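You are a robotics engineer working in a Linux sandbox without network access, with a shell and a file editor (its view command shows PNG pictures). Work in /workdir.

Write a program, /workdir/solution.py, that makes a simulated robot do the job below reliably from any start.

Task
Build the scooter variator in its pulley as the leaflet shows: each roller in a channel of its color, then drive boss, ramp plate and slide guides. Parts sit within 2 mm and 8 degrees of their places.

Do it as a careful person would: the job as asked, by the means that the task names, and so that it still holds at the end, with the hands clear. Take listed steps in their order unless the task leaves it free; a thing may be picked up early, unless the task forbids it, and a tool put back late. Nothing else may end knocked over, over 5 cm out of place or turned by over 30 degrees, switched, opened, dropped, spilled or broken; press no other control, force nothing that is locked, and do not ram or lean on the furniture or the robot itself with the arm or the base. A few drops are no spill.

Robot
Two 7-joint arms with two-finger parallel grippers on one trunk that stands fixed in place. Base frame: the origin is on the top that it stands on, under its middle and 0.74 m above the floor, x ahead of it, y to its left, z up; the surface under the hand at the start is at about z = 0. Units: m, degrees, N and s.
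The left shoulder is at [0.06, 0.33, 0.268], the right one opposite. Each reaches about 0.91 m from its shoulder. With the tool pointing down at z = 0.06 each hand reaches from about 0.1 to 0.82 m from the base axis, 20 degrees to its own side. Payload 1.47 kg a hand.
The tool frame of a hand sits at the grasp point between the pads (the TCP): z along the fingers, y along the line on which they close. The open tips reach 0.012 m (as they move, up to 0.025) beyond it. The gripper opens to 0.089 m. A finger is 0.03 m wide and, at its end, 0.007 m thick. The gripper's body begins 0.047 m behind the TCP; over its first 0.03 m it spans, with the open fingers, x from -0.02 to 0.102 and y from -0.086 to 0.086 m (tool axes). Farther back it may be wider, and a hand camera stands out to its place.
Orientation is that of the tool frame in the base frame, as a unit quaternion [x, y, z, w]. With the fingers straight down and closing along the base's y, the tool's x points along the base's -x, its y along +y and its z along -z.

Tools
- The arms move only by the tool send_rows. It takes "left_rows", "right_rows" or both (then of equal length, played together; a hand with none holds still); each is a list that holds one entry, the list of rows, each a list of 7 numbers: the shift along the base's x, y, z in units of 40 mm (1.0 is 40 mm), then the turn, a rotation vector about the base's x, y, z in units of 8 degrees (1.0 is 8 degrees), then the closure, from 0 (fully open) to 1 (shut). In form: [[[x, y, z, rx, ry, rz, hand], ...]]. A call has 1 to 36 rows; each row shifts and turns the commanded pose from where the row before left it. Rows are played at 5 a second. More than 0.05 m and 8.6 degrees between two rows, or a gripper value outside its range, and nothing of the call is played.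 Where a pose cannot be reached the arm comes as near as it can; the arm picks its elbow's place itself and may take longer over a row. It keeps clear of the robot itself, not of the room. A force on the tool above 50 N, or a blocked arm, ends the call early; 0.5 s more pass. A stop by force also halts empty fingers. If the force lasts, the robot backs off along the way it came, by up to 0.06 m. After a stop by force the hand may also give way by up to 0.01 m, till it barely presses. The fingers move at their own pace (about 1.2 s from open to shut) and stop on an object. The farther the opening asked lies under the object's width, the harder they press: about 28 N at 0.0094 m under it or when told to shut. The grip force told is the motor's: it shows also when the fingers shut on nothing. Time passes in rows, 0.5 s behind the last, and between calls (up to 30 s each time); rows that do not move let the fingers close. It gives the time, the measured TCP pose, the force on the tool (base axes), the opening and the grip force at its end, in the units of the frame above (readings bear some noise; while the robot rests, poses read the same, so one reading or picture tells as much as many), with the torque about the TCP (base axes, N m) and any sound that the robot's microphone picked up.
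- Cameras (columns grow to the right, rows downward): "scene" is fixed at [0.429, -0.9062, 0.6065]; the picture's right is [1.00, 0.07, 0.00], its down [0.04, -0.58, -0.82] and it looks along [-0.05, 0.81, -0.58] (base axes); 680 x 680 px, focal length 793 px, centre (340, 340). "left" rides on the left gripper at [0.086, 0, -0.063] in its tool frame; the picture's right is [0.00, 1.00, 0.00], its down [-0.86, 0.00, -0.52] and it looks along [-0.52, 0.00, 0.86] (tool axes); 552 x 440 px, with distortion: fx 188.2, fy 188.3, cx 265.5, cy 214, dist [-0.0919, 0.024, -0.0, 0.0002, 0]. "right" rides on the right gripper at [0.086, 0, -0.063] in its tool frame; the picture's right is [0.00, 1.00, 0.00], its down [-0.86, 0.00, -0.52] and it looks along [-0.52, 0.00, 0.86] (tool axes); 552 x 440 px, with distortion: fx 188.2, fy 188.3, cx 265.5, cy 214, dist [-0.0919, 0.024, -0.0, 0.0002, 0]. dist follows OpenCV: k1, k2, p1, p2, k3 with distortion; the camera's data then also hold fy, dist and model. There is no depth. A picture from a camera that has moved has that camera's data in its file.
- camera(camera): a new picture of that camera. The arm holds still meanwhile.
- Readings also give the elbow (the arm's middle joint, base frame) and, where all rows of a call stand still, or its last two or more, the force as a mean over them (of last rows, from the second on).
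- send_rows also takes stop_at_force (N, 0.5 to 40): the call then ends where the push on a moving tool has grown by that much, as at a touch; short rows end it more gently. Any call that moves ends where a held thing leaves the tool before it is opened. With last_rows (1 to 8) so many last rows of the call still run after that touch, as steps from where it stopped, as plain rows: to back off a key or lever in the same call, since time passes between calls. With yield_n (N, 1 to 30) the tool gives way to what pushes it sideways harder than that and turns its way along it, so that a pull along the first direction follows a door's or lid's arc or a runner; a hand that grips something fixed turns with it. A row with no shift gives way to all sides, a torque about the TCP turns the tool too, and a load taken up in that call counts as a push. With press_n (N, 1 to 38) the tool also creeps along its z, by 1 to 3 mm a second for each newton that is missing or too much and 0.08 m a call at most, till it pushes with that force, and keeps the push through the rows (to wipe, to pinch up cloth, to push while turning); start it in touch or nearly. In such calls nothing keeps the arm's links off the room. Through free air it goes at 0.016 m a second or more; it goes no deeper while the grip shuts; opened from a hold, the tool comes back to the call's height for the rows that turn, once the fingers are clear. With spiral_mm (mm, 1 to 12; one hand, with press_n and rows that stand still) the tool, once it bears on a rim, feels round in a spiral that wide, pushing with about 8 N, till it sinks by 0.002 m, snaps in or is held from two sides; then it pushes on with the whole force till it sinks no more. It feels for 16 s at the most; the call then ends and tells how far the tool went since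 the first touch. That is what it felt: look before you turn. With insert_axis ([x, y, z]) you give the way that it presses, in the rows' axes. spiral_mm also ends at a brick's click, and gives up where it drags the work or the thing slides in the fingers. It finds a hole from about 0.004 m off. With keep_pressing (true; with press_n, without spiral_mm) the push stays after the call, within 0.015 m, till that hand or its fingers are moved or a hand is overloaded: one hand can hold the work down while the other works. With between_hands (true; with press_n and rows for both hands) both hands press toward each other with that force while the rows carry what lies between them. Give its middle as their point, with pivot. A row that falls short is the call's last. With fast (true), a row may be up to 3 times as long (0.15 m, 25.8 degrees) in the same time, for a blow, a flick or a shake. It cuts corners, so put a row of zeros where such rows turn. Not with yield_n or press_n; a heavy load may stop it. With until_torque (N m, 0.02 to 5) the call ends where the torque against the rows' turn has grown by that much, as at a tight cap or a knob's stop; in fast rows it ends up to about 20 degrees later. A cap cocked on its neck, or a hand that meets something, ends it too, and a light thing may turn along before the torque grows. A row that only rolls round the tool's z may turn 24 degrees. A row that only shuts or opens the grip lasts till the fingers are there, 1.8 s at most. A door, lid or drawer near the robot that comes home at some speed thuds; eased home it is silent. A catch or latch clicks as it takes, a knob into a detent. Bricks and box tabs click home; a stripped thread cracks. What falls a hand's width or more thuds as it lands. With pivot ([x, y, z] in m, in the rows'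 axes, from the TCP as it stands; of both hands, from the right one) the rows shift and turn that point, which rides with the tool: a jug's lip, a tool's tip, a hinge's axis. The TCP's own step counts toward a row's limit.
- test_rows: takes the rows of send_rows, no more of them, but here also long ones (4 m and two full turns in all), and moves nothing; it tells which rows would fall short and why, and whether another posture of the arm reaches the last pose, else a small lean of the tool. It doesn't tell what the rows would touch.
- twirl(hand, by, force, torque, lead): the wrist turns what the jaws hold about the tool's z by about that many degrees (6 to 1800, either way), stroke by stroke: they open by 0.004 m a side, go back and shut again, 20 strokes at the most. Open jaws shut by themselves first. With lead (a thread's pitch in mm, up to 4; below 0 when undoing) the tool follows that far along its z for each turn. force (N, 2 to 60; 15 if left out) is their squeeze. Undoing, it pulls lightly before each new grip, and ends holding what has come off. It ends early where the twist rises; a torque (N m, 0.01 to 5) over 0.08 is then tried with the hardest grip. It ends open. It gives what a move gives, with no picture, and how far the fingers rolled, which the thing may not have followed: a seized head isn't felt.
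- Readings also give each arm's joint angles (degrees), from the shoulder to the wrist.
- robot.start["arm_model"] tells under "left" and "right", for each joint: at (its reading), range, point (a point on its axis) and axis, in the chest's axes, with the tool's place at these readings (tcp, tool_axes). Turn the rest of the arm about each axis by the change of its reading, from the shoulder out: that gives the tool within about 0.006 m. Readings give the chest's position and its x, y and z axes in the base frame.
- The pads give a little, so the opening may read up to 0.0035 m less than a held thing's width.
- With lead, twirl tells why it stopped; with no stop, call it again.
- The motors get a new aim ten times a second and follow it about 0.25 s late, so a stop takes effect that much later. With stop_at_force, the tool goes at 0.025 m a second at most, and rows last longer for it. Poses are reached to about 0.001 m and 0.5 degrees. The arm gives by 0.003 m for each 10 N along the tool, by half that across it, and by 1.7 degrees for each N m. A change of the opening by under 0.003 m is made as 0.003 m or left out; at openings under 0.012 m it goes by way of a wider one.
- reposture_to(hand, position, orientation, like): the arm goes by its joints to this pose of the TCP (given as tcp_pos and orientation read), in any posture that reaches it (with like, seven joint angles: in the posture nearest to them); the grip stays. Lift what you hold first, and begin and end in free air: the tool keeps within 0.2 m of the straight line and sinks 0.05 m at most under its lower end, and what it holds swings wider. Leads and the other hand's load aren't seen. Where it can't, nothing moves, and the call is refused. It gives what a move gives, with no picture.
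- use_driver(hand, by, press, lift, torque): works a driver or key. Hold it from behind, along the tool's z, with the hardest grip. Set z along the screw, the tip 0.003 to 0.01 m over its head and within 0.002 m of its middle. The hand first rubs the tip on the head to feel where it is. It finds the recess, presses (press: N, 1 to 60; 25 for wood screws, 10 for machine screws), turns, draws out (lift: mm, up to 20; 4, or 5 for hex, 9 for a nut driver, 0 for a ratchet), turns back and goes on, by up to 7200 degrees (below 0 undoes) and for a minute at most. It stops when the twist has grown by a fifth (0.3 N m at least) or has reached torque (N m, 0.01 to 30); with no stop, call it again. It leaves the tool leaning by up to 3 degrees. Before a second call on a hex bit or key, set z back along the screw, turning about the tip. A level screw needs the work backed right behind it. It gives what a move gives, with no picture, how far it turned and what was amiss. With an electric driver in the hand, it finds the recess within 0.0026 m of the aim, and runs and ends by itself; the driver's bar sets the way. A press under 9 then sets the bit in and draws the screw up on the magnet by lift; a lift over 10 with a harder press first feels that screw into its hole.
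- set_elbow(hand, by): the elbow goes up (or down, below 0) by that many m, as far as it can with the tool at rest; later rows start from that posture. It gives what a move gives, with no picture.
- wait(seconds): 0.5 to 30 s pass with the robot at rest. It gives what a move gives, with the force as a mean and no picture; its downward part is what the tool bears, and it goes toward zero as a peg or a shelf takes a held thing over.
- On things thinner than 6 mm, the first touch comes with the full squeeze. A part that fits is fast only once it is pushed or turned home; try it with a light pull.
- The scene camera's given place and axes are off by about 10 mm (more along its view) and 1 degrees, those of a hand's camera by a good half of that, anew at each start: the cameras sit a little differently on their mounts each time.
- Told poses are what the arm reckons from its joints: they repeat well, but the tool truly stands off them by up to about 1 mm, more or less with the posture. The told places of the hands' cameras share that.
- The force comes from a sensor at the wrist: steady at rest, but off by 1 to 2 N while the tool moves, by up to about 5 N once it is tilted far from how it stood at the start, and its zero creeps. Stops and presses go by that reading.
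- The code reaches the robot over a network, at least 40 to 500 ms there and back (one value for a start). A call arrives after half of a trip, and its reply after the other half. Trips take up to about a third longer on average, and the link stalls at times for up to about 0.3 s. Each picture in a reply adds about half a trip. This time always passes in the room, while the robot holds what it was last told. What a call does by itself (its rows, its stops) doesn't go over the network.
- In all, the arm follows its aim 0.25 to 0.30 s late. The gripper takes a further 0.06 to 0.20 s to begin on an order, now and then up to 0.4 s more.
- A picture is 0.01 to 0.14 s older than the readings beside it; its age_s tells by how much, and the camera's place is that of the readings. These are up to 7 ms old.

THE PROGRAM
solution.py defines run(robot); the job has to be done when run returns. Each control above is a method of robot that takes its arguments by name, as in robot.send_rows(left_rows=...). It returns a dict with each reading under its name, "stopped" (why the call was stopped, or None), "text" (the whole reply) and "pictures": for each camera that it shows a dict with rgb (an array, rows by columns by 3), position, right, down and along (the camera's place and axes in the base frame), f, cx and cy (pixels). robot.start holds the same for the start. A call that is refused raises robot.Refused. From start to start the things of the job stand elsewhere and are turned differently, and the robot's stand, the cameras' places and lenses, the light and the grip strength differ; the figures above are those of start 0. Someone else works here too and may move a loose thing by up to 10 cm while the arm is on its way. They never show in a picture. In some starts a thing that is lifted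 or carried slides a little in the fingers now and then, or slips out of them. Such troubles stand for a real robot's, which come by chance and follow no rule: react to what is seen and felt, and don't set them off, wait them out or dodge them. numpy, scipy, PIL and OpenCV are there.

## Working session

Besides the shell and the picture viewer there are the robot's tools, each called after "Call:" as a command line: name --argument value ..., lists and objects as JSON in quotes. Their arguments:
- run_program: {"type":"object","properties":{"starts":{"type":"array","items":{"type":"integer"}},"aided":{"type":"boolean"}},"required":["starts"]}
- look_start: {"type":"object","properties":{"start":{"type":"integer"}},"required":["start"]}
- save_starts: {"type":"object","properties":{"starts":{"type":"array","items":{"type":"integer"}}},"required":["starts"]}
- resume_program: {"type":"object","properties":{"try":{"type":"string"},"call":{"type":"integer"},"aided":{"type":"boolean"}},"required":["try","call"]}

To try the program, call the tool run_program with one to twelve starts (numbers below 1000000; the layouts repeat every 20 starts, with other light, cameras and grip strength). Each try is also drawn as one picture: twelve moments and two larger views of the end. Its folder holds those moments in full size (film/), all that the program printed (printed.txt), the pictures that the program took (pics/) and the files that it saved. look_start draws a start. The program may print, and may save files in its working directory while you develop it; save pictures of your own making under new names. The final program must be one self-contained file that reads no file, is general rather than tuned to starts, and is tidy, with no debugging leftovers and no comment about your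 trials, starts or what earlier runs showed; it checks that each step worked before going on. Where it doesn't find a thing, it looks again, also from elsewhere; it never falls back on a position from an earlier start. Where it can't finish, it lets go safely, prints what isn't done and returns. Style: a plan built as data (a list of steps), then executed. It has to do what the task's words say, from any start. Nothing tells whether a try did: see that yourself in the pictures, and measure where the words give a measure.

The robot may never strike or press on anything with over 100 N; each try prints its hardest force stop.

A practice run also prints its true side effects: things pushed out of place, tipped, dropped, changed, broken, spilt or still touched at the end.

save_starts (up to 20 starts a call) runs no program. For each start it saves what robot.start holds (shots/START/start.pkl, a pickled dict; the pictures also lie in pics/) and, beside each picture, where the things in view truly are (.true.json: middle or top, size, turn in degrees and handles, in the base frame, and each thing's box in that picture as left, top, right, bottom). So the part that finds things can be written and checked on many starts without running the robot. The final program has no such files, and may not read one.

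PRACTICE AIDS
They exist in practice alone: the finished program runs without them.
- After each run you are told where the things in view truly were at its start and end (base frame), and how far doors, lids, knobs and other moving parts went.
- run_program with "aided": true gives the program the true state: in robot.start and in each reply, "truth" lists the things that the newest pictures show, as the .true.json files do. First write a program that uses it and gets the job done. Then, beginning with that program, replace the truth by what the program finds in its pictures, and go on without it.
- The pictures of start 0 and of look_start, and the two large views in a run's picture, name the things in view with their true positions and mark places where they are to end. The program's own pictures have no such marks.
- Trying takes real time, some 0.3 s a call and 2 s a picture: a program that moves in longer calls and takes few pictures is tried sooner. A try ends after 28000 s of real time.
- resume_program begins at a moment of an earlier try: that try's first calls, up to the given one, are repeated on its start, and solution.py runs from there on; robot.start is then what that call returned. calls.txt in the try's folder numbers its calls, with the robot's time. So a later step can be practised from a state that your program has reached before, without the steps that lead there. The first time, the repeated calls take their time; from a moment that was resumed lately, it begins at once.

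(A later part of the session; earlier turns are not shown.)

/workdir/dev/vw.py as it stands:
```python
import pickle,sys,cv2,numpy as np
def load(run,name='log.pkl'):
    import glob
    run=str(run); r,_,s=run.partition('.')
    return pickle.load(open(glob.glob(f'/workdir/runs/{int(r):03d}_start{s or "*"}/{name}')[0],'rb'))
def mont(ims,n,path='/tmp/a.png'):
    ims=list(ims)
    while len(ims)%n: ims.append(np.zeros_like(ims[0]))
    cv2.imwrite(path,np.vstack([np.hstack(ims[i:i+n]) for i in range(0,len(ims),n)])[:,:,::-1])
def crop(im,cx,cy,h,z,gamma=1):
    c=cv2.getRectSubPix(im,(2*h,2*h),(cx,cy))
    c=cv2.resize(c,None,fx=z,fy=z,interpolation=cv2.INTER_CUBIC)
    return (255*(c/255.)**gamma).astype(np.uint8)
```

```bash
cd /workdir; cat src/32_parts.py src/50_checks.py
```

```text
# ---------------------------------------------------------------- finding the parts

@dataclass(frozen=True)
class Kind:
    name: str
    shape: str
    material: str
    size: tuple         # least and greatest square root of the area that it covers in a picture
    middle: float       # the height at which it shows where it waits
    radius: float
    top: float

    @property
    def solids(self):
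        return SHAPES[self.shape]

    def paint(self, view):
        """The image in which it stands out best."""
        if self is YELLOW:
            return (view.looks["yellow"] + view.looks["gold"]) / 2
        return view.tints if self.shape in ("boss", "guide") else view.looks[self.material]


RED = Kind("red roller", "roller", "red", (0.009, 0.029), 0.020, 0.0115, 0.030)
YELLOW = Kind("yellow roller", "roller", "yellow", (0.011, 0.028), 0.020, 0.0115, 0.030)
BOSS = Kind("drive boss", "boss", "steel", (0.018, 0.048), 0.033, 0.016, 0.050)
PLATE = Kind("ramp plate", "plate", "gold", (0.045, 0.115), 0.009, 0.053, 0.019)
GUIDE = Kind("slide guide", "guide", "dark", (0.011, 0.031), 0.007, 0.011, 0.015)
KINDS = (PLATE, BOSS, RED, YELLOW, GUIDE)
DOUBTFUL = 1.5

LYING, REST_Z, REST_BARS_Z = turn("x", -90), 0.010, 0.014
# How each shape can come to rest, the usual way first: (axes, headings that look different).
ATTITUDES = {
    "roller": [(LYING, range(0, 180, 20)), (np.eye(3), [0]), (turn("x", -45), range(0, 360, 20))],
    "boss": [(np.eye(3), [0]), (turn("x", -84.7), range(0, 360, 20)), (turn("x", 180), [0])],
    "plate": [(np.eye(3), range(0, 120, 10))],
    "guide": [(turn(axis, angle), range(0, 360, 20))
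              for axis, angle in (("x", 0), ("x", 180), ("x", 90), ("x", -90), ("y", 90), ("y", -90))],
}


@dataclass(eq=False)
class Part:
    kind: Kind
    position: np.ndarray
    doubt: float                # grows with the camera's distance and with an odd look
    where: np.ndarray = None    # its frame, once it has been examined
    astray: bool = False        # it lies on the pulley, out of its seat
    clutter: list = field(default_factory=list)
    refused: list = field(default_factory=list)     # the (hand, direct) ways that have failed on it
    tried: list = field(default_factory=list)       # and the headings from which they did

    @property
    def post(self):
        return (*self.position[:2], self.kind.radius, self.kind.top)


def filled(mask):
    """The mask, with each of its patches filled out to a convex one."""
    outlines = cv2.findContours(mask, cv2.RETR_EXTERNAL, cv2.CHAIN_APPROX_SIMPLE)[0]
    result = mask.copy()
    for outline in outlines:
        cv2.fillConvexPoly(result, cv2.convexHull(outline), 1)
    return result


def blobs(view, kind):
    """The patches in a view that have the colour and size of this kind of part.

    But for the rollers on their rest, a patch is doubtful unless it stands alone on the mat."""
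    looks, square = view.looks, np.ones((3, 3))
    things = cv2.morphologyEx(np.uint8((looks["mat"] < 0.5) | ~view.clear), cv2.MORPH_CLOSE, square)
    _, thing_at, thing_stats, _ = cv2.connectedComponentsWithStats(things)
    mask, red = (cv2.morphologyEx(np.uint8((looks[name] > least) & view.clear), cv2.MORPH_CLOSE, square)
                 for name, least in ((kind.material, 0.5), ("red", 0.2)))
    if kind.shape == "roller":      # a red roller's brass core belongs to it
        mask = filled(red) if kind is RED else filled(mask) & ~filled(red)
    _, labels, stats, middles = cv2.connectedComponentsWithStats(mask)
    for k in np.flatnonzero(stats[1:, cv2.CC_STAT_AREA] >= 12) + 1:
        left, top, width, height, area = stats[k]
        ray, right, down = view.rays(middles[k] + [[0, 0], [1, 0], [0, 1]])
        position = view.at_height(middles[k], kind.middle)
        distance = norm(position - view.position)
        size = distance * np.sqrt(area * norm(np.cross(right - ray, down - ray)))
        if ray[2] > -0.4 or not kind.size[0] < size < kind.size[1] or (kind is BOSS and looks["grey"][labels == k].mean() < 0.1):
            continue
        around = position * [1, 1, 0] + ring(kind.radius + 0.016, 0.0, 16)
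        own, mat = (np.nan_to_num(view.sample(looks[name], around)).mean()
                    for name in ("gold" if kind is YELLOW else kind.material, "mat"))
        whole = min(left, top, view.size[0] - left - width) > 0
        alone = whole and area > 0.6 * thing_stats[thing_at[labels == k].max(), cv2.CC_STAT_AREA]
        if kind.shape == "roller" and own < 0.35:
            yield Part(kind, position, distance + 0.3 * (not whole))
        elif own < 0.4 and mat > 0.4:
            yield Part(kind, position, distance + (1 - mat) + DOUBTFUL * (not alone))


def gone(view, part):
    """Whether the view shows that the part is no longer where it was."""
    offset = part.position - view.position
    if norm(offset) > part.doubt + 0.3:
        return False
    if part.kind.shape == "roller" and norm(offset[:2]) < 0.7 * abs(offset[2]):
        return (view.shows(part.kind.material, part.position + np.vstack([ring(r, 0, 8) for r in (0.005, 0.009)])) < 0.3).all()
    return (view.shows("mat", part.position + ring(0.55 * part.kind.radius, 0, 6)) > 0.8).all()


def crossing(views, points):
    """The point nearest to the lines of sight through these points, and how far they miss it."""
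    ways = [(point - view.position) / norm(point - view.position) for view, point in zip(views, points)]
    across = [np.eye(3) - np.outer(way, way) for way in ways]
    point = np.linalg.solve(sum(across), sum(a @ view.position for a, view in zip(across, views)))
    return point, max(norm(a @ (point - view.position)) for a, view in zip(across, views))


def misfit_of(views, kind, where):
    compared = [Window(view, kind.paint(view), kind.solids, where, 7).compare(where, 1.3) for view in views]
    rest, whole = (sum((result[k] ** 2 + 1e-4).sum() + 1e-9 for result in compared) for k in (1, 2))
    return rest / whole


def refit(views, kind, where, tilting=False):
    freedoms = [shift([1, 0, 0]), shift([0, 1, 0]), shift(UP, 0.003)]
    turns = [np.eye(3)[k] for k in range(3)] if tilting else [UP]
    if kind.shape in ("roller", "boss"):
        turns = list(where[:3, :2].T) if tilting else turns[:int(abs(where[2, 2]) < 0.99)]
    return fit_shape(views, kind.paint, kind.solids, where, freedoms + [spin(axis) for axis in turns])


def hover(kind, where):
    """How far the part would be above the mat or the rollers' rest, whichever is nearer."""
    lowest = carry(where, corners(kind.solids))[:, 2].min()
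    return min(lowest, lowest - REST_Z, key=abs)


def rested(kind, where):
    """The frame, moved down or up onto what it lies on, if that is near."""
    gap = hover(kind, where)
    return frame(origin=-gap * UP) @ where if gap < 0.004 else where


def identify(views, kind, centre):
    """The frame in which the part's shape fits the views best; the first looks down on it."""
    points, pixel = corners(kind.solids), views[0].project(centre)
    guesses = []
    for rank, (axes, headings) in enumerate(ATTITUDES[kind.shape]):
        turned = points @ axes.T
        middle, lowest = (turned.min(0) + turned.max(0)) / 2, turned[:, 2].min()
        resting = middle[2] - lowest
        for z, heading in lattice([resting] + [centre[2]] * int(centre[2] > resting + 0.004), headings):
            where = frame(turn("z", heading), views[0].at_height(pixel, z)) @ frame(axes, -middle)
            guesses.append((misfit_of(views, kind, where), rank, where))
    guesses.sort(key=lambda guess: guess[0])
    usual = [guess for guess in guesses if guess[1] == 0][:3]
    fits = [(refit(views, kind, where), rank) for _, rank, where in usual + [g for g in guesses[:8] if g[1]]]
    print("    hypotheses", [(rank, round(float(fit.misfit), 3)) for fit, rank in fits])  # dbg
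    print("    hovers", [round(float(hover(kind, fit.where)) * 1000, 1) for fit, rank in fits])  # dbg

    def unlikely(fit, rank):
        return fit.misfit * (1.15 if rank else 1) * min(1 + ((hover(kind, fit.where) + MM) / 0.004) ** 2, 2)

    level = min(fits, key=lambda pair: unlikely(*pair))[0]
    tilted = refit(views, kind, level.where, tilting=True)
    tilt = np.degrees(np.arccos(np.clip(tilted.where[2, :3] @ level.where[2, :3], -1, 1)))
    print("    tilted", round(tilt, 1), round(float(tilted.misfit), 3))  # dbg
    sunk = carry(tilted.where, points)[:, 2].min() < -0.002
    return tilted if tilt > 7 and not sunk and tilted.misfit < 0.8 * level.misfit - 0.02 else level


def clutter_round(views, kind, where):
    """Low posts for whatever lies or stands right next to a part."""
    points = carry(where, corners(kind.solids))
    cells = lattice(span(0.04, 0.004), span(0.04, 0.004), [0.008]) + points.mean(0) * [1, 1, 0]
    outline = cv2.convexHull(np.float32(views[0].project(points)))
    beside = [cv2.pointPolygonTest(outline, tuple(pixel), True) < -4 for pixel in views[0].project(cells)]
    taken = np.all([view.sample(view.looks["mat"], cells) < 0.3 for view in views], 0)
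    return [(x, y, 0.002, 0.012) for x, y, _ in cells[taken & beside]]


# ---------------------------------------------------------------- checking the work
# seat is a frame on the pulley's axis, at the mat's height, with x towards the part's place.

PLATE_TOP, GUIDE_TOP = 0.054, 0.0637
SEATED_RADIUS = {"roller": 0.030, "guide": GUIDE_RADIUS}
# For a part on the pulley: the height at which it shows, its least width, and how far out it is looked for.
LUMPS = {"roller": (0.041, 0.0135, 0.062), "plate": (0.056, 0.04, 0.1), "guide": (0.060, 0.0125, 0.056)}


def share(view, material, points):
    """How much of these points, as far as they are seen, shows the material."""
    values = view.shows(material, points)
    return np.nansum(values) / max(np.isfinite(values).sum(), 1)


def covered(view, spot):
    return share(view, "gold", carry(pulley_frame(spot), ring(0.036, PLATE_TOP, 36))) > 0.6


def roller_sits(view, seat, kind):
    """Whether a roller lies at the foot of this channel, and between its walls."""
    angle, across = lattice(np.radians([-48, -25, 0, 25]), [-0.005, 0, 0.005]).T
    top = carry(seat, np.column_stack([0.030 + 0.01 * np.sin(angle), across, 0.036 + 0.01 * np.cos(angle)]))
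    walls = carry(seat, lattice([0.026, 0.030, 0.034], [-0.0105, 0.0105], [0.040]))
    shares = [share(view, kind.material, points) for points in (top[:3], top[3:], walls)]
    if not (shares[0] < 0.2 or (shares[0] > 0.8 and shares[1] > 0.7 and shares[2] < 0.15)): print("    roller?", np.round(shares, 2))  # dbg
    return shares[0] > 0.3 and shares[1] > 0.58 and shares[2] < 0.3


def boss_sits(view, seat):
    """Whether the boss's bright end, with its dark hole, shows over the bore."""
    hole, end = (np.median(view.sample(view.colours[..., 1], carry(seat, ring(radius, 0.066, 16))))
                 for radius in (0.003, 0.0078))
    if 0.7 < end / (2 * hole + 0.35) < 1.5: print("    boss?", hole, end)  # dbg
    return end > 2 * hole + 0.35


def plate_sits(view, spot):
    """Whether the plate's three notches lie round the fins."""
    plate, agreeing = fit_plate(view, pulley_frame(spot) @ frame(SEATS["plate"].turns[0], SEATS["plate"].origin))
    offsets = np.array(list(notch_offsets(spot, plate).values()))
    print("    plate sits", agreeing, (offsets * 1000).round(2).tolist())  # dbg
    return agreeing >= 35 and abs(offsets).max() < 0.002


def notch_taken(view, seat):
    """Whether something hides the plate on both sides of this notch."""
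    return share(view, "gold", carry(seat, lattice(GUIDE_RADIUS + span(0.004, 0.002), [-0.007, 0.007], [PLATE_TOP]))) < 0.4


def guide_misses(view, seat):
    """How far a guide's top edges show from their places, where the plate is behind them."""
    rows = [((GUIDE_RADIUS + x, side * 0.0085, GUIDE_TOP), (0, -side, 0), (1, 0, 0))
            for side in (-1, 1) for x in (-0.005, -0.0035, -0.002)]
    edges = Edges.repeated(rows, [0])
    eye = carry(np.linalg.inv(seat), view.position)
    shows, pixels, _ = edges.find(view, seat, 5)
    found = carry(np.linalg.inv(seat), view.at_height(pixels, seat[2, 3] + GUIDE_TOP))
    misses = np.where(shows, ((found - edges.points) * edges.outward).sum(1), 0.01)
    return np.median(misses[((eye - edges.points) * edges.outward).sum(1) > 0].reshape(-1, 3), axis=1)


def lumps(view, kind, spot):
    """The parts of this kind that show on the pulley, in their seats or not."""
    z, width, radius = LUMPS[kind.shape]
    mask, cell = view.looks[kind.material] * view.clear, 0.0005
    ticks = span(radius, cell)
    cells = carry(pulley_frame(spot), lattice(ticks, ticks, [z])).reshape(len(ticks), -1, 3)
    plan = np.uint8((view.sample(mask, cells) > 0.5) & (norm(cells[..., :2] - spot[:2]) < radius))
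    plan = cv2.morphologyEx(plan, cv2.MORPH_CLOSE, np.ones((9, 9) if kind is GUIDE else (1, 1)))
    cv2.drawContours(plan, cv2.findContours(plan, cv2.RETR_EXTERNAL, cv2.CHAIN_APPROX_NONE)[0], -1, 1, -1)
    disc = cv2.getStructuringElement(cv2.MORPH_ELLIPSE, (int(width / cell) | 1,) * 2)
    count, labels = cv2.connectedComponents(cv2.morphologyEx(plan, cv2.MORPH_OPEN, disc))
    for k in range(1, count):
        centre = cells[labels == k].mean(0)
        if kind is PLATE or 0.018 < norm(centre[:2] - spot[:2]) < radius - 0.005:
            yield Part(kind, centre, 0.0, frame(origin=centre - 0.009 * UP) if kind is PLATE else None, astray=True)
```

```bash
cd /workdir; cat src/10_base.py src/20_view.py src/22_shapes.py
```

```text
"""Builds the scooter variator: rollers, drive boss, ramp plate, slide guides.

The hand cameras find every part by fitting its shape to the pictures; the pulley's colour
marks calibrate them. Lengths are in metres, angles in degrees, all in the base frame.
"""
import itertools
from collections import Counter
from contextlib import suppress
from dataclasses import dataclass, field, replace
from functools import cached_property

import cv2
import numpy as np
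from scipy.ndimage import map_coordinates
from scipy.optimize import least_squares
from scipy.spatial.transform import Rotation

MM = 0.001
UP = np.array([0.0, 0.0, 1.0])
HANDS = ("left", "right")


class Failed(Exception):
    """A step could not be carried out."""


class NoWay(Failed):
    """A hand cannot get where it should."""


class Dropped(Failed):
    """A part has left the fingers."""


# ---------------------------------------------------------------- geometry

def turn(axis, degrees):
    """Rotation matrix (or a stack of them) about the axis 'x', 'y' or 'z'."""
    angle = np.radians(np.asarray(degrees, float))
    k = "xyz".index(axis)
    i, j = (k + 1) % 3, (k + 2) % 3
    matrix = np.zeros(angle.shape + (3, 3))
    matrix[..., k, k] = 1
    matrix[..., i, i] = matrix[..., j, j] = np.cos(angle)
    matrix[..., j, i] = np.sin(angle)
    matrix[..., i, j] = -np.sin(angle)
    return matrix


def wrap(degrees, period=360):
    return (degrees + period / 2) % period - period / 2


def bearing(vector):
    vector = np.asarray(vector)
    return np.degrees(np.arctan2(vector[..., 1], vector[..., 0]))


def norm(vector):
    return np.linalg.norm(vector, axis=-1)


def polar(radius, degrees, z=0.0):
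    radius, angle, z = np.broadcast_arrays(radius, np.radians(degrees), z)
    return np.stack([radius * np.cos(angle), radius * np.sin(angle), z], -1)


def ring(radius, z, count):
    return polar(radius, np.arange(count) * 360 / count, z)


def lattice(*axes):
    """All combinations of the values on the axes, one to a row."""
    return np.stack(np.meshgrid(*axes, indexing="ij"), -1).reshape(-1, len(axes)).astype(float)


def span(half, step):
    return np.arange(-half, half + step / 2, step)


def placed(points, spots):
    """The points, set down at each spot (x, y, yaw)."""
    spots = np.asarray(spots, float)
    return points @ np.swapaxes(turn("z", spots[..., 2]), -1, -2) + (spots * [1, 1, 0])[..., None, :]


# ---------------------------------------------------------------- pictures

MAT_COLOUR = np.array([0.80, 1.0, 0.83], np.float32)


def ramp(value, zero, one):
    return np.clip((value - zero) / (one - zero), 0, 1)


def finger_reach(opening):
    """How far the finger tips stand out beyond the TCP."""
    return 0.0255 - 0.0135 * (opening / 0.089) ** 3


class View:
    """A hand camera's picture. mount is the camera's shift and turn from its told place."""

    def __init__(self, picture, mount, tool=None, opening=None):
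        self.picture, self.tool, self.opening = picture, tool, opening
        self.size = np.array(picture["rgb"].shape[1::-1])
        self.focal = np.array([picture["f"], picture.get("fy", picture["f"])])
        self.centre = np.array([picture["cx"], picture["cy"]])
        self.lens = np.array(picture.get("dist", np.zeros(5)), float)
        self.set_mount(mount)

    def set_mount(self, mount):
        told = np.column_stack([self.picture[name] for name in ("right", "down", "along")])
        told = Rotation.from_matrix(told)
        self.position = self.picture["position"] + told.apply(mount[:3])
        self.axes = (told * Rotation.from_rotvec(mount[3:], degrees=True)).as_matrix()

    def project(self, points):
        local = (points - self.position) @ self.axes
        depth = np.maximum(local[..., 2], 1e-3)
        x, y = local[..., 0] / depth, local[..., 1] / depth
        k1, k2, p1, p2, k3 = self.lens
        r2 = np.minimum(x * x + y * y, 9.0)
        scale = 1 + r2 * (k1 + r2 * (k2 + r2 * k3))
        bent = np.stack([x * scale + 2 * p1 * x * y + p2 * (r2 + 2 * x * x),
                         y * scale + 2 * p2 * x * y + p1 * (r2 + 2 * y * y)], -1)
        return bent * self.focal + self.centre

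    def rays(self, pixels):
        pixels = np.asarray(pixels, float)
        flat = ((pixels - self.centre) / self.focal).reshape(-1, 1, 2)
        flat = cv2.undistortPointsIter(flat, np.eye(3), self.lens, None, None, (3, 20, 1e-8))
        rays = np.column_stack([flat[:, 0], np.ones(len(flat))]) @ self.axes.T
        return (rays / norm(rays)[:, None]).reshape(pixels.shape[:-1] + (3,))

    def at_height(self, pixels, z):
        rays = self.rays(pixels)
        return self.position + rays * (z - self.position[2]) / np.minimum(rays[..., 2:], -1e-3)

    def sample(self, image, points):
        """The image's values where the points show; nan outside the picture."""
        pixels = np.rint(self.project(points))
        inside = ((pixels >= 0) & (pixels < self.size)).all(-1)
        pixels = np.clip(pixels, 0, self.size - 1).astype(int)
        return np.where(inside, image[pixels[..., 1], pixels[..., 0]], np.nan)

    def shows(self, material, points):
        """How much the points look like the material; nan where they are not seen."""
        return self.sample(np.where(self.clear, self.looks[material], np.nan), points)

    @cached_property
    def clear(self):
        """Where the hand's own fingers and body do not show."""
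        clear = np.ones(self.size[::-1], np.uint8)
        clear[int(0.75 * self.size[1]):] = 0
        if self.tool is not None:
            pad, tip = self.opening / 2, finger_reach(self.opening)
            for side in (-1, 1):
                finger = [(x, side * y, z) for x in (-0.0165, 0.0165) for y, z in (
                    (pad - 0.0008, tip + 0.001), (pad + 0.009, tip + 0.001), (pad + 0.016, tip - 0.035),
                    (pad - 0.0008, -0.05), (pad + 0.05, -0.05))]
                cv2.fillConvexPoly(clear, cv2.convexHull(np.int32(self.project(carry(self.tool, finger)))), 0)
        return clear > 0

    @cached_property
    def colours(self):
        """The picture, balanced on the green mat, whose brightness becomes 1."""
        rgb = self.picture["rgb"].astype(np.float32)
        red, green, blue = np.moveaxis(cv2.blur(rgb, (5, 5)), -1, 0)
        greenish = (green > 1.1 * red) & (green > blue) & (green < 1.6 * np.minimum(red, blue))
        if greenish.mean() < 0.01:
            return rgb / max(float(np.median(rgb)), 1.0)
        return rgb * (MAT_COLOUR / np.median(rgb[greenish], axis=0).clip(1))

    @cached_property
    def tints(self):
        """Greenness and, weakly, brightness: an image that shadows change little."""
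        logs = np.log(cv2.GaussianBlur(self.colours, (0, 0), 0.5) + 0.15)
        return logs @ np.float32([[-2, 0.2], [4, 0.2], [-2, 0.2]])

    @cached_property
    def looks(self):
        """For each material, how much each pixel looks like it (0 to 1)."""
        red, green, blue = np.moveaxis(cv2.GaussianBlur(self.colours, (0, 0), 0.8) + 0.02, -1, 0)
        r, b = red / green, blue / green
        neutral = ramp(np.minimum(r, b), 0.80, 0.88) * ramp(np.maximum(r, b), 0.88, 0.95) \
            * ramp(np.maximum(r, b), 1.25, 1.15)
        mat = ramp(np.maximum(r, b), 0.97, 0.90) * ramp(np.minimum(r, b), 0.60, 0.68) * ramp(green, 0.25, 0.35)
        gold = ramp(b, 0.62, 0.48) * ramp(r, 1.55, 1.42) * ramp(r, 0.9, 1.05)
        return {
            "mat": mat,
            "gold": gold,
            "steel": (1 - mat) * ramp(r - b, 0.45, 0.3),
            "paper": neutral * ramp(green, 0.55, 0.8),
            "grey": neutral * ramp(green, 0.35, 0.55),
            "dark": ramp(np.maximum(red, green), 0.62, 0.42) * (1 - gold),
            "red": ramp(r, 1.7, 2.3) * ramp(red, 0.3, 0.45) * ramp(b, 0.55, 0.7),
            "yellow": ramp(b, 0.42, 0.28) * ramp(r, 1.55, 1.42) * ramp(r, 0.9, 1.05),
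        }


def match(views, pattern, spots):
    """How well a pattern of (points, material, weight) fits the views at each spot."""
    total = np.zeros(len(spots))
    for points, material, weight in pattern:
        points = placed(points, spots)
        values = np.array([view.sample(view.looks[material], points) for view in views])
        seen = np.isfinite(values).sum((0, 2))
        total += weight * np.nansum(values, (0, 2)) / np.maximum(seen, values.shape[2])
    return total


def best_match(views, pattern, spots):
    scores = np.concatenate([match(views, pattern, spots[i:i + 4000]) for i in range(0, len(spots), 4000)])
    return spots[scores.argmax()], scores.max()


# ---------------------------------------------------------------- the parts' shapes

NOTCH_END, NOTCH_HALF_WIDTH = 40.0, 5.35     # in mm, like all figures of the shapes


@dataclass
class Solid:
    """A band between two loops of points, with a shade label for each face."""
    lower: np.ndarray
    upper: np.ndarray
    sides: list
    ends: tuple
    hollow: bool = False    # a gap with a shade of its own, which hides nothing


def tube(radius, z0, z1, sides, ends, count=24):
    return Solid(ring(radius, z0, count) * MM, ring(radius, z1, count) * MM,
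                 [sides[i * len(sides) // count] for i in range(count)], ends)


def slotted(back, half_width, half_slot, z):
    half = [(back, half_width), (7.5, half_width), (7.5, half_slot), (-0.8, half_slot)]
    return np.array([(x, -y, z) for x, y in half] + [(x, y, z) for x, y in half[::-1]]) * MM


def plate_outline(z):
    """The plate's rim, dipping at the six ramps, with a notch at 0, 120 and 240 degrees."""
    notch = [(r, side * NOTCH_HALF_WIDTH, z) for r, side in ((52.75, -1), (NOTCH_END, -1), (NOTCH_END, 1), (52.75, 1))]
    angles = np.array([12, 17, 30, 43, 48, 60, 72, 77, 90, 103, 108])
    dips = 6.5 * (abs(wrap(angles - 30, 60)) < 15)
    third = np.vstack([notch, polar(53, angles, z - dips)])
    return np.vstack([third @ turn("z", angle).T for angle in (0, 120, 240)]) * MM


SLOT = np.array([(-0.8, -2.3, 0), (7.5, -2.3, 0), (7.5, 2.3, 0), (-0.8, 2.3, 0)]) * MM
GUIDE_SIDES = [1, 2, 5, 6, 7, 2, 3, 4]
SHAPES = {
    "roller": [tube(10, -7.5, 7.5, [1], (2, 2)),
               *(tube(7, z, z + 0.01, [3], (3, 3), 16) for z in (-7.51, 7.5)),
               *(tube(2.5, z, z + 0.01, [4], (4, 4), 8) for z in (-7.52, 7.51))],
    "boss": [tube(13, 0, 32.5, [1, 2, 3, 4, 5, 6], (7, 7)), tube(16, 32.5, 34, [7], (7, 8)),
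             tube(10, 34, 48.5, [9, 10, 11, 12, 13, 14], (7, 7)), tube(9.3, 48.5, 50, [15], (7, 16)),
             tube(5.8, 50, 50.01, [17], (17, 17))],
    "plate": [Solid(plate_outline(6.5), plate_outline(9), [1] * 45, (1, 1)),
              tube(16, 9, 19, [1], (1, 1)), tube(11, 19, 19.01, [2], (2, 2))],
    "guide": [Solid(slotted(-4.7, 4.4, 3.1, 0), slotted(-5.5, 5.1, 2.2, 5), GUIDE_SIDES, (8, 8)),
              Solid(slotted(-7.5, 8.5, 2.2, 5), slotted(-7.5, 8.5, 2.2, 15), GUIDE_SIDES, (8, 9)),
              Solid(SLOT, SLOT + 0.015 * UP, [10] * 4, (10, 10), hollow=True)],
}


def frame(axes=np.eye(3), origin=(0, 0, 0)):
    matrix = np.eye(4)
    matrix[:3, :3], matrix[:3, 3] = axes, origin
    return matrix


def carry(matrix, points):
    return np.asarray(points) @ matrix[:3, :3].T + matrix[:3, 3]


def corners(shape):
    return np.vstack([loop for solid in shape for loop in (solid.lower, solid.upper)])


class Window:
    """The part of a view round a shape, to be compared with drawings of that shape."""
    FINE = 5

    def __init__(self, view, image, shape, where, margin):
        self.view, self.shape = view, shape
        pixels = view.project(carry(where, corners(shape)))
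        self.low = np.clip(pixels.min(0) - margin, 0, view.size - 2).astype(int)
        high = np.clip(pixels.max(0) + margin + 1, self.low + 2, view.size).astype(int)
        self.size = high - self.low
        crop = np.s_[self.low[1]:high[1], self.low[0]:high[0]]
        self.image = np.atleast_3d(image[crop]).astype(np.float32)
        outline = np.zeros(self.size[::-1], np.uint8)
        cv2.fillConvexPoly(outline, cv2.convexHull(np.int32(pixels - self.low)), 1)
        near = cv2.distanceTransform(1 - outline, cv2.DIST_L2, 3) <= margin
        self.used = near & view.clear[crop]

    def labels(self, where):
        canvas = np.zeros(self.size[::-1] * self.FINE, np.uint8)
        eye = carry(np.linalg.inv(where), self.view.position)
        for solid in sorted(self.shape, key=lambda s: (not s.hollow, -abs(eye[2] - (s.lower + s.upper)[:, 2].mean() / 2))):
            pixels = self.view.project(carry(where, [solid.lower, solid.upper]))
            lower, upper = np.rint(((pixels - self.low + 0.5) * self.FINE - 0.5) * 16).astype(np.int32)
            after = np.roll(np.arange(len(lower)), -1)
            middles = (solid.lower + solid.lower[after]) / 2
            normals = np.cross(solid.lower[after] - solid.lower, solid.upper - solid.lower)
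            facing = ((eye - middles) * normals).sum(1) > 0
            for i in np.argsort(-norm(middles - eye)):
                if facing[i]:
                    quad = np.array([lower[i], lower[after[i]], upper[after[i]], upper[i]])
                    cv2.fillConvexPoly(canvas, quad, solid.sides[i], shift=4)
            if eye[2] < solid.lower[:, 2].min():
                cv2.fillPoly(canvas, [lower], solid.ends[0], shift=4)
            if eye[2] > solid.upper[:, 2].max():
                cv2.fillPoly(canvas, [upper], solid.ends[1], shift=4)
        return canvas

    def blurred(self, image, sigma):
        return cv2.GaussianBlur(image, (0, 0), sigma).reshape(*self.used.shape, -1)[self.used]

    def drawing(self, labels, shades, sigma):
        shrunk = cv2.resize(shades[labels], tuple(self.size), interpolation=cv2.INTER_AREA)
        return self.blurred(shrunk, np.hypot(sigma, 0.5))

    def compare(self, where, sigma):
        """The shade of each face that fits best, and what then remains of the picture."""
        labels = self.labels(where)
        present = np.flatnonzero(np.bincount(labels.ravel()))
        cover = np.hstack([self.drawing(labels, np.float32(np.arange(20) == k), sigma) for k in present])
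        seen = self.blurred(self.image, sigma)
        shades = np.zeros((20, seen.shape[1]), np.float32)
        shades[:] = mean = seen.mean(0) if len(seen) else 0
        shades[present] += np.linalg.solve(cover.T @ cover + 0.05 * np.eye(len(present)), cover.T @ (seen - mean))
        return shades, seen - cover @ shades[present], seen - mean


@dataclass
class Fit:
    where: np.ndarray
    misfit: float       # the share of the picture's contrast that the shape leaves unexplained
    shades: np.ndarray


def nudged(where, twist, pivot):
    axes = Rotation.from_rotvec(twist[3:], degrees=True).as_matrix()
    return frame(axes, pivot - axes @ pivot + twist[:3]) @ where


def shift(direction, leeway=0.01):
    """A freedom for fit_shape: (trial step, likely size in steps)."""
    return np.r_[np.asarray(direction) * 0.3 * MM, 0, 0, 0], leeway / (0.3 * MM)


def spin(axis, leeway=30.0):
    return np.r_[0, 0, 0, np.asarray(axis) * 0.8], leeway / 0.8


ON_TOP = (shift([1, 0, 0]), shift([0, 1, 0]), spin(UP))


def fit_shape(views, paint, shape, where, freedoms=ON_TOP, blurs=(2.5, 1.3, 0.6)):
    """Moves the shape, within its freedoms, till its drawing matches paint(view) in all views."""
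    steps = np.array([step for step, _ in freedoms])
    stiffness = np.array([leeway for _, leeway in freedoms]) ** -2.0
    start, pivot = where, carry(where, corners(shape)).mean(0)
    moved = np.zeros(len(steps))
    images = [paint(view) for view in views]
    for sigma in blurs:
        windows = [Window(v, image, shape, where, 3 + 3 * sigma) for v, image in zip(views, images)]
        for _ in range(6):
            normal, pull = np.diag(stiffness), -stiffness * moved
            compared = [window.compare(where, sigma) for window in windows]
            for window, (shades, rest, _) in zip(windows, compared):
                if not len(rest):
                    continue
                ends = [[window.drawing(window.labels(nudged(start, (moved + way * unit) @ steps, pivot)), shades, sigma)
                         for way in (1, -1)] for unit in np.eye(len(steps))]
                slopes = np.array([(plus - minus).ravel() / 2 for plus, minus in ends])
                noise = (rest ** 2).mean() + 1e-6
                weights = 1 / (noise + rest.ravel() ** 2 / 6) / (8 + 12 * sigma ** 2)
                normal = normal + (slopes * weights) @ slopes.T
                pull = pull + (slopes * weights) @ rest.ravel()
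            change = np.linalg.solve(normal, pull)
            moved = moved + change / max(1, abs(change).max() / (5 * sigma))
            where = nudged(start, moved @ steps, pivot)
            if abs(change).max() < 0.15 * sigma:
                break
    misfit = sum((rest ** 2).sum() for _, rest, _ in compared) + 1e-6
    return Fit(where, misfit / (sum((all_ ** 2).sum() for _, _, all_ in compared) + 1e-6), compared[-1][0])
```

```bash
cd /workdir; ls runs/041_start30 runs/041_start30/film | head -50; cat dev/ld.py; cat dev/stub.py; cat dev/sh.py
```

```text
runs/041_start30:
calls.txt
elbow.pkl
film
film.png
log.pkl
pics
printed.txt
solution.py
states.pkl
trace.txt

runs/041_start30/film:
00_0s.png
01_33s.png
02_87s.png
03_132s.png
04_210s.png
05_296s.png
06_458s.png
07_629s.png
08_780s.png
09_913s.png
10_1126s.png
11_1298s.png
import glob,pickle,json,sys,time
import numpy as np
np.set_printoptions(suppress=True,linewidth=200)
exec(compile(''.join(open(f).read() for f in sorted(glob.glob('/workdir/src/*.py'))),'solution_src','exec'))
sys.path.insert(0,'/workdir/dev')
from vw import *
def truth(i):
    th={}
    for cam in ('scene','left','right'):
        for t in json.load(open(f'/workdir/shots/{i}/pics/000_{cam}.true.json'))['things']: th.setdefault((t['name'],tuple(t['centre'])),t)
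    return list(th.values())
def start(i): return pickle.load(open(f'/workdir/shots/{i}/start.pkl','rb'))
def mk(l): return View(l['pic'],l['mount'],l['tool'],l['w'])
def zoom(v,centre,h,z,gamma=.6):
    c=v.project(np.array(centre)); lo=np.round(c).astype(int)-h
    im=cv2.copyMakeBorder(v.picture['rgb'],200,200,200,200,0)[lo[1]+200:lo[1]+200+2*h,lo[0]+200:lo[0]+200+2*h]
    im=(255*(cv2.resize(im,None,fx=z,fy=z,interpolation=cv2.INTER_CUBIC)/255.)**gamma).astype(np.uint8)
    def line(pts,col=(0,255,255),closed=True):
        cv2.polylines(im,[np.int32(((v.project(np.array(pts))-lo+.5)*z-.5)*16)],closed,col,1,cv2.LINE_AA,4)
    return im,line
def outline(v,shape,where,h=25,z=8,gamma=.55,draw=True):
    im,line=zoom(v,carry(where,corners(shape)).mean(0),h,z,gamma)
    if draw:
        for s in shape: line(carry(where,s.upper)); line(carry(where,s.lower),(255,0,255))
    return im
exec(open('/workdir/dev/ld.py').read())
class Stub:
    class Refused(Exception): pass
    def __init__(s,i): s.start=start(i); s.state=dict(s.start); s.n=0
    def send_rows(s,**k):
        for side in HANDS:
            for row in k.get(side+'_rows',[[]])[0]:
                s.state[side+'_tcp_pos']=np.array(s.state[side+'_tcp_pos'])+0.04*np.array(row[:3])
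                s.state[side+'_orientation']=(Rotation.from_rotvec(8*np.array(row[3:6]),degrees=True)*Rotation.from_quat(s.state[side+'_orientation'])).as_quat()
        return dict(s.state,stopped=None)
    def test_rows(s,**k): return dict(text='every row is in reach')
    def camera(s,camera): return s.start
def shop_of(i):
    shop=Workshop(Stub(i)); shop.look_round()
    P=[t for t in truth(i) if t['name']=='variator pulley'][0]
    shop.pulley=np.array([*P['centre'][:2],P['yaw'],0.0])
    # the mat as the calibration views would show it: the wall is 0.48 behind the pulley
    return shop
def restored(run, call, pic=None):
    """A stub workshop in the state at that call; the working hand stands as in that picture."""
    d=load(run,'states.pkl')[call]; s=Workshop(Stub(0))
    s.pulley = d['pulley']; s.done = {PLAN[i] for i in d['done']}; s.room = Room(np.zeros(3)); s.room.__dict__.update(d['room'])
    s.bare = np.unpackbits(d['bare'])[:s.bare.size].reshape(s.bare.shape) > 0
    s.parts = [Part(KINDS[k], *rest) for k, *rest in d['parts']]; s.hand = s.hands[d['hand']]
    for h, (m, c, cl) in zip(s.hands, d['hands']): h.mount, h.calibrated, h.closure = m, c, cl
    if pic is not None:
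        l=load(run)[pic]; h=s.hand=s.hands[HANDS.index(l['side'])]
        s.robot.state[h.side+'_tcp_pos']=l['tool'][:3,3]; s.robot.state[h.side+'_orientation']=Rotation.from_matrix(l['tool'][:3,:3]).as_quat(); h.read(dict(s.robot.state,stopped=None))
    return s
Stub.reposture_to=lambda s,**k: dict(s.state,stopped=None)
import sys; sys.path.insert(0,'/workdir/dev')
from vw import *
run=sys.argv[1]; L=load(run); idx=[int(a) for a in sys.argv[2].split(',')]
h=int(sys.argv[3]) if len(sys.argv)>3 else 110; cy=int(sys.argv[4]) if len(sys.argv)>4 else 240
ims=[]
for i in idx:
    im=crop(L[i]['pic']['rgb'],L[i]['pic']['cx'],cy,h,1,0.7); im=cv2.resize(im,(500,500),interpolation=cv2.INTER_CUBIC)
    cv2.putText(im,f"{i} {L[i]['tag']}",(5,20),0,0.7,(255,0,255),2); ims.append(im)
mont(ims,3)
```

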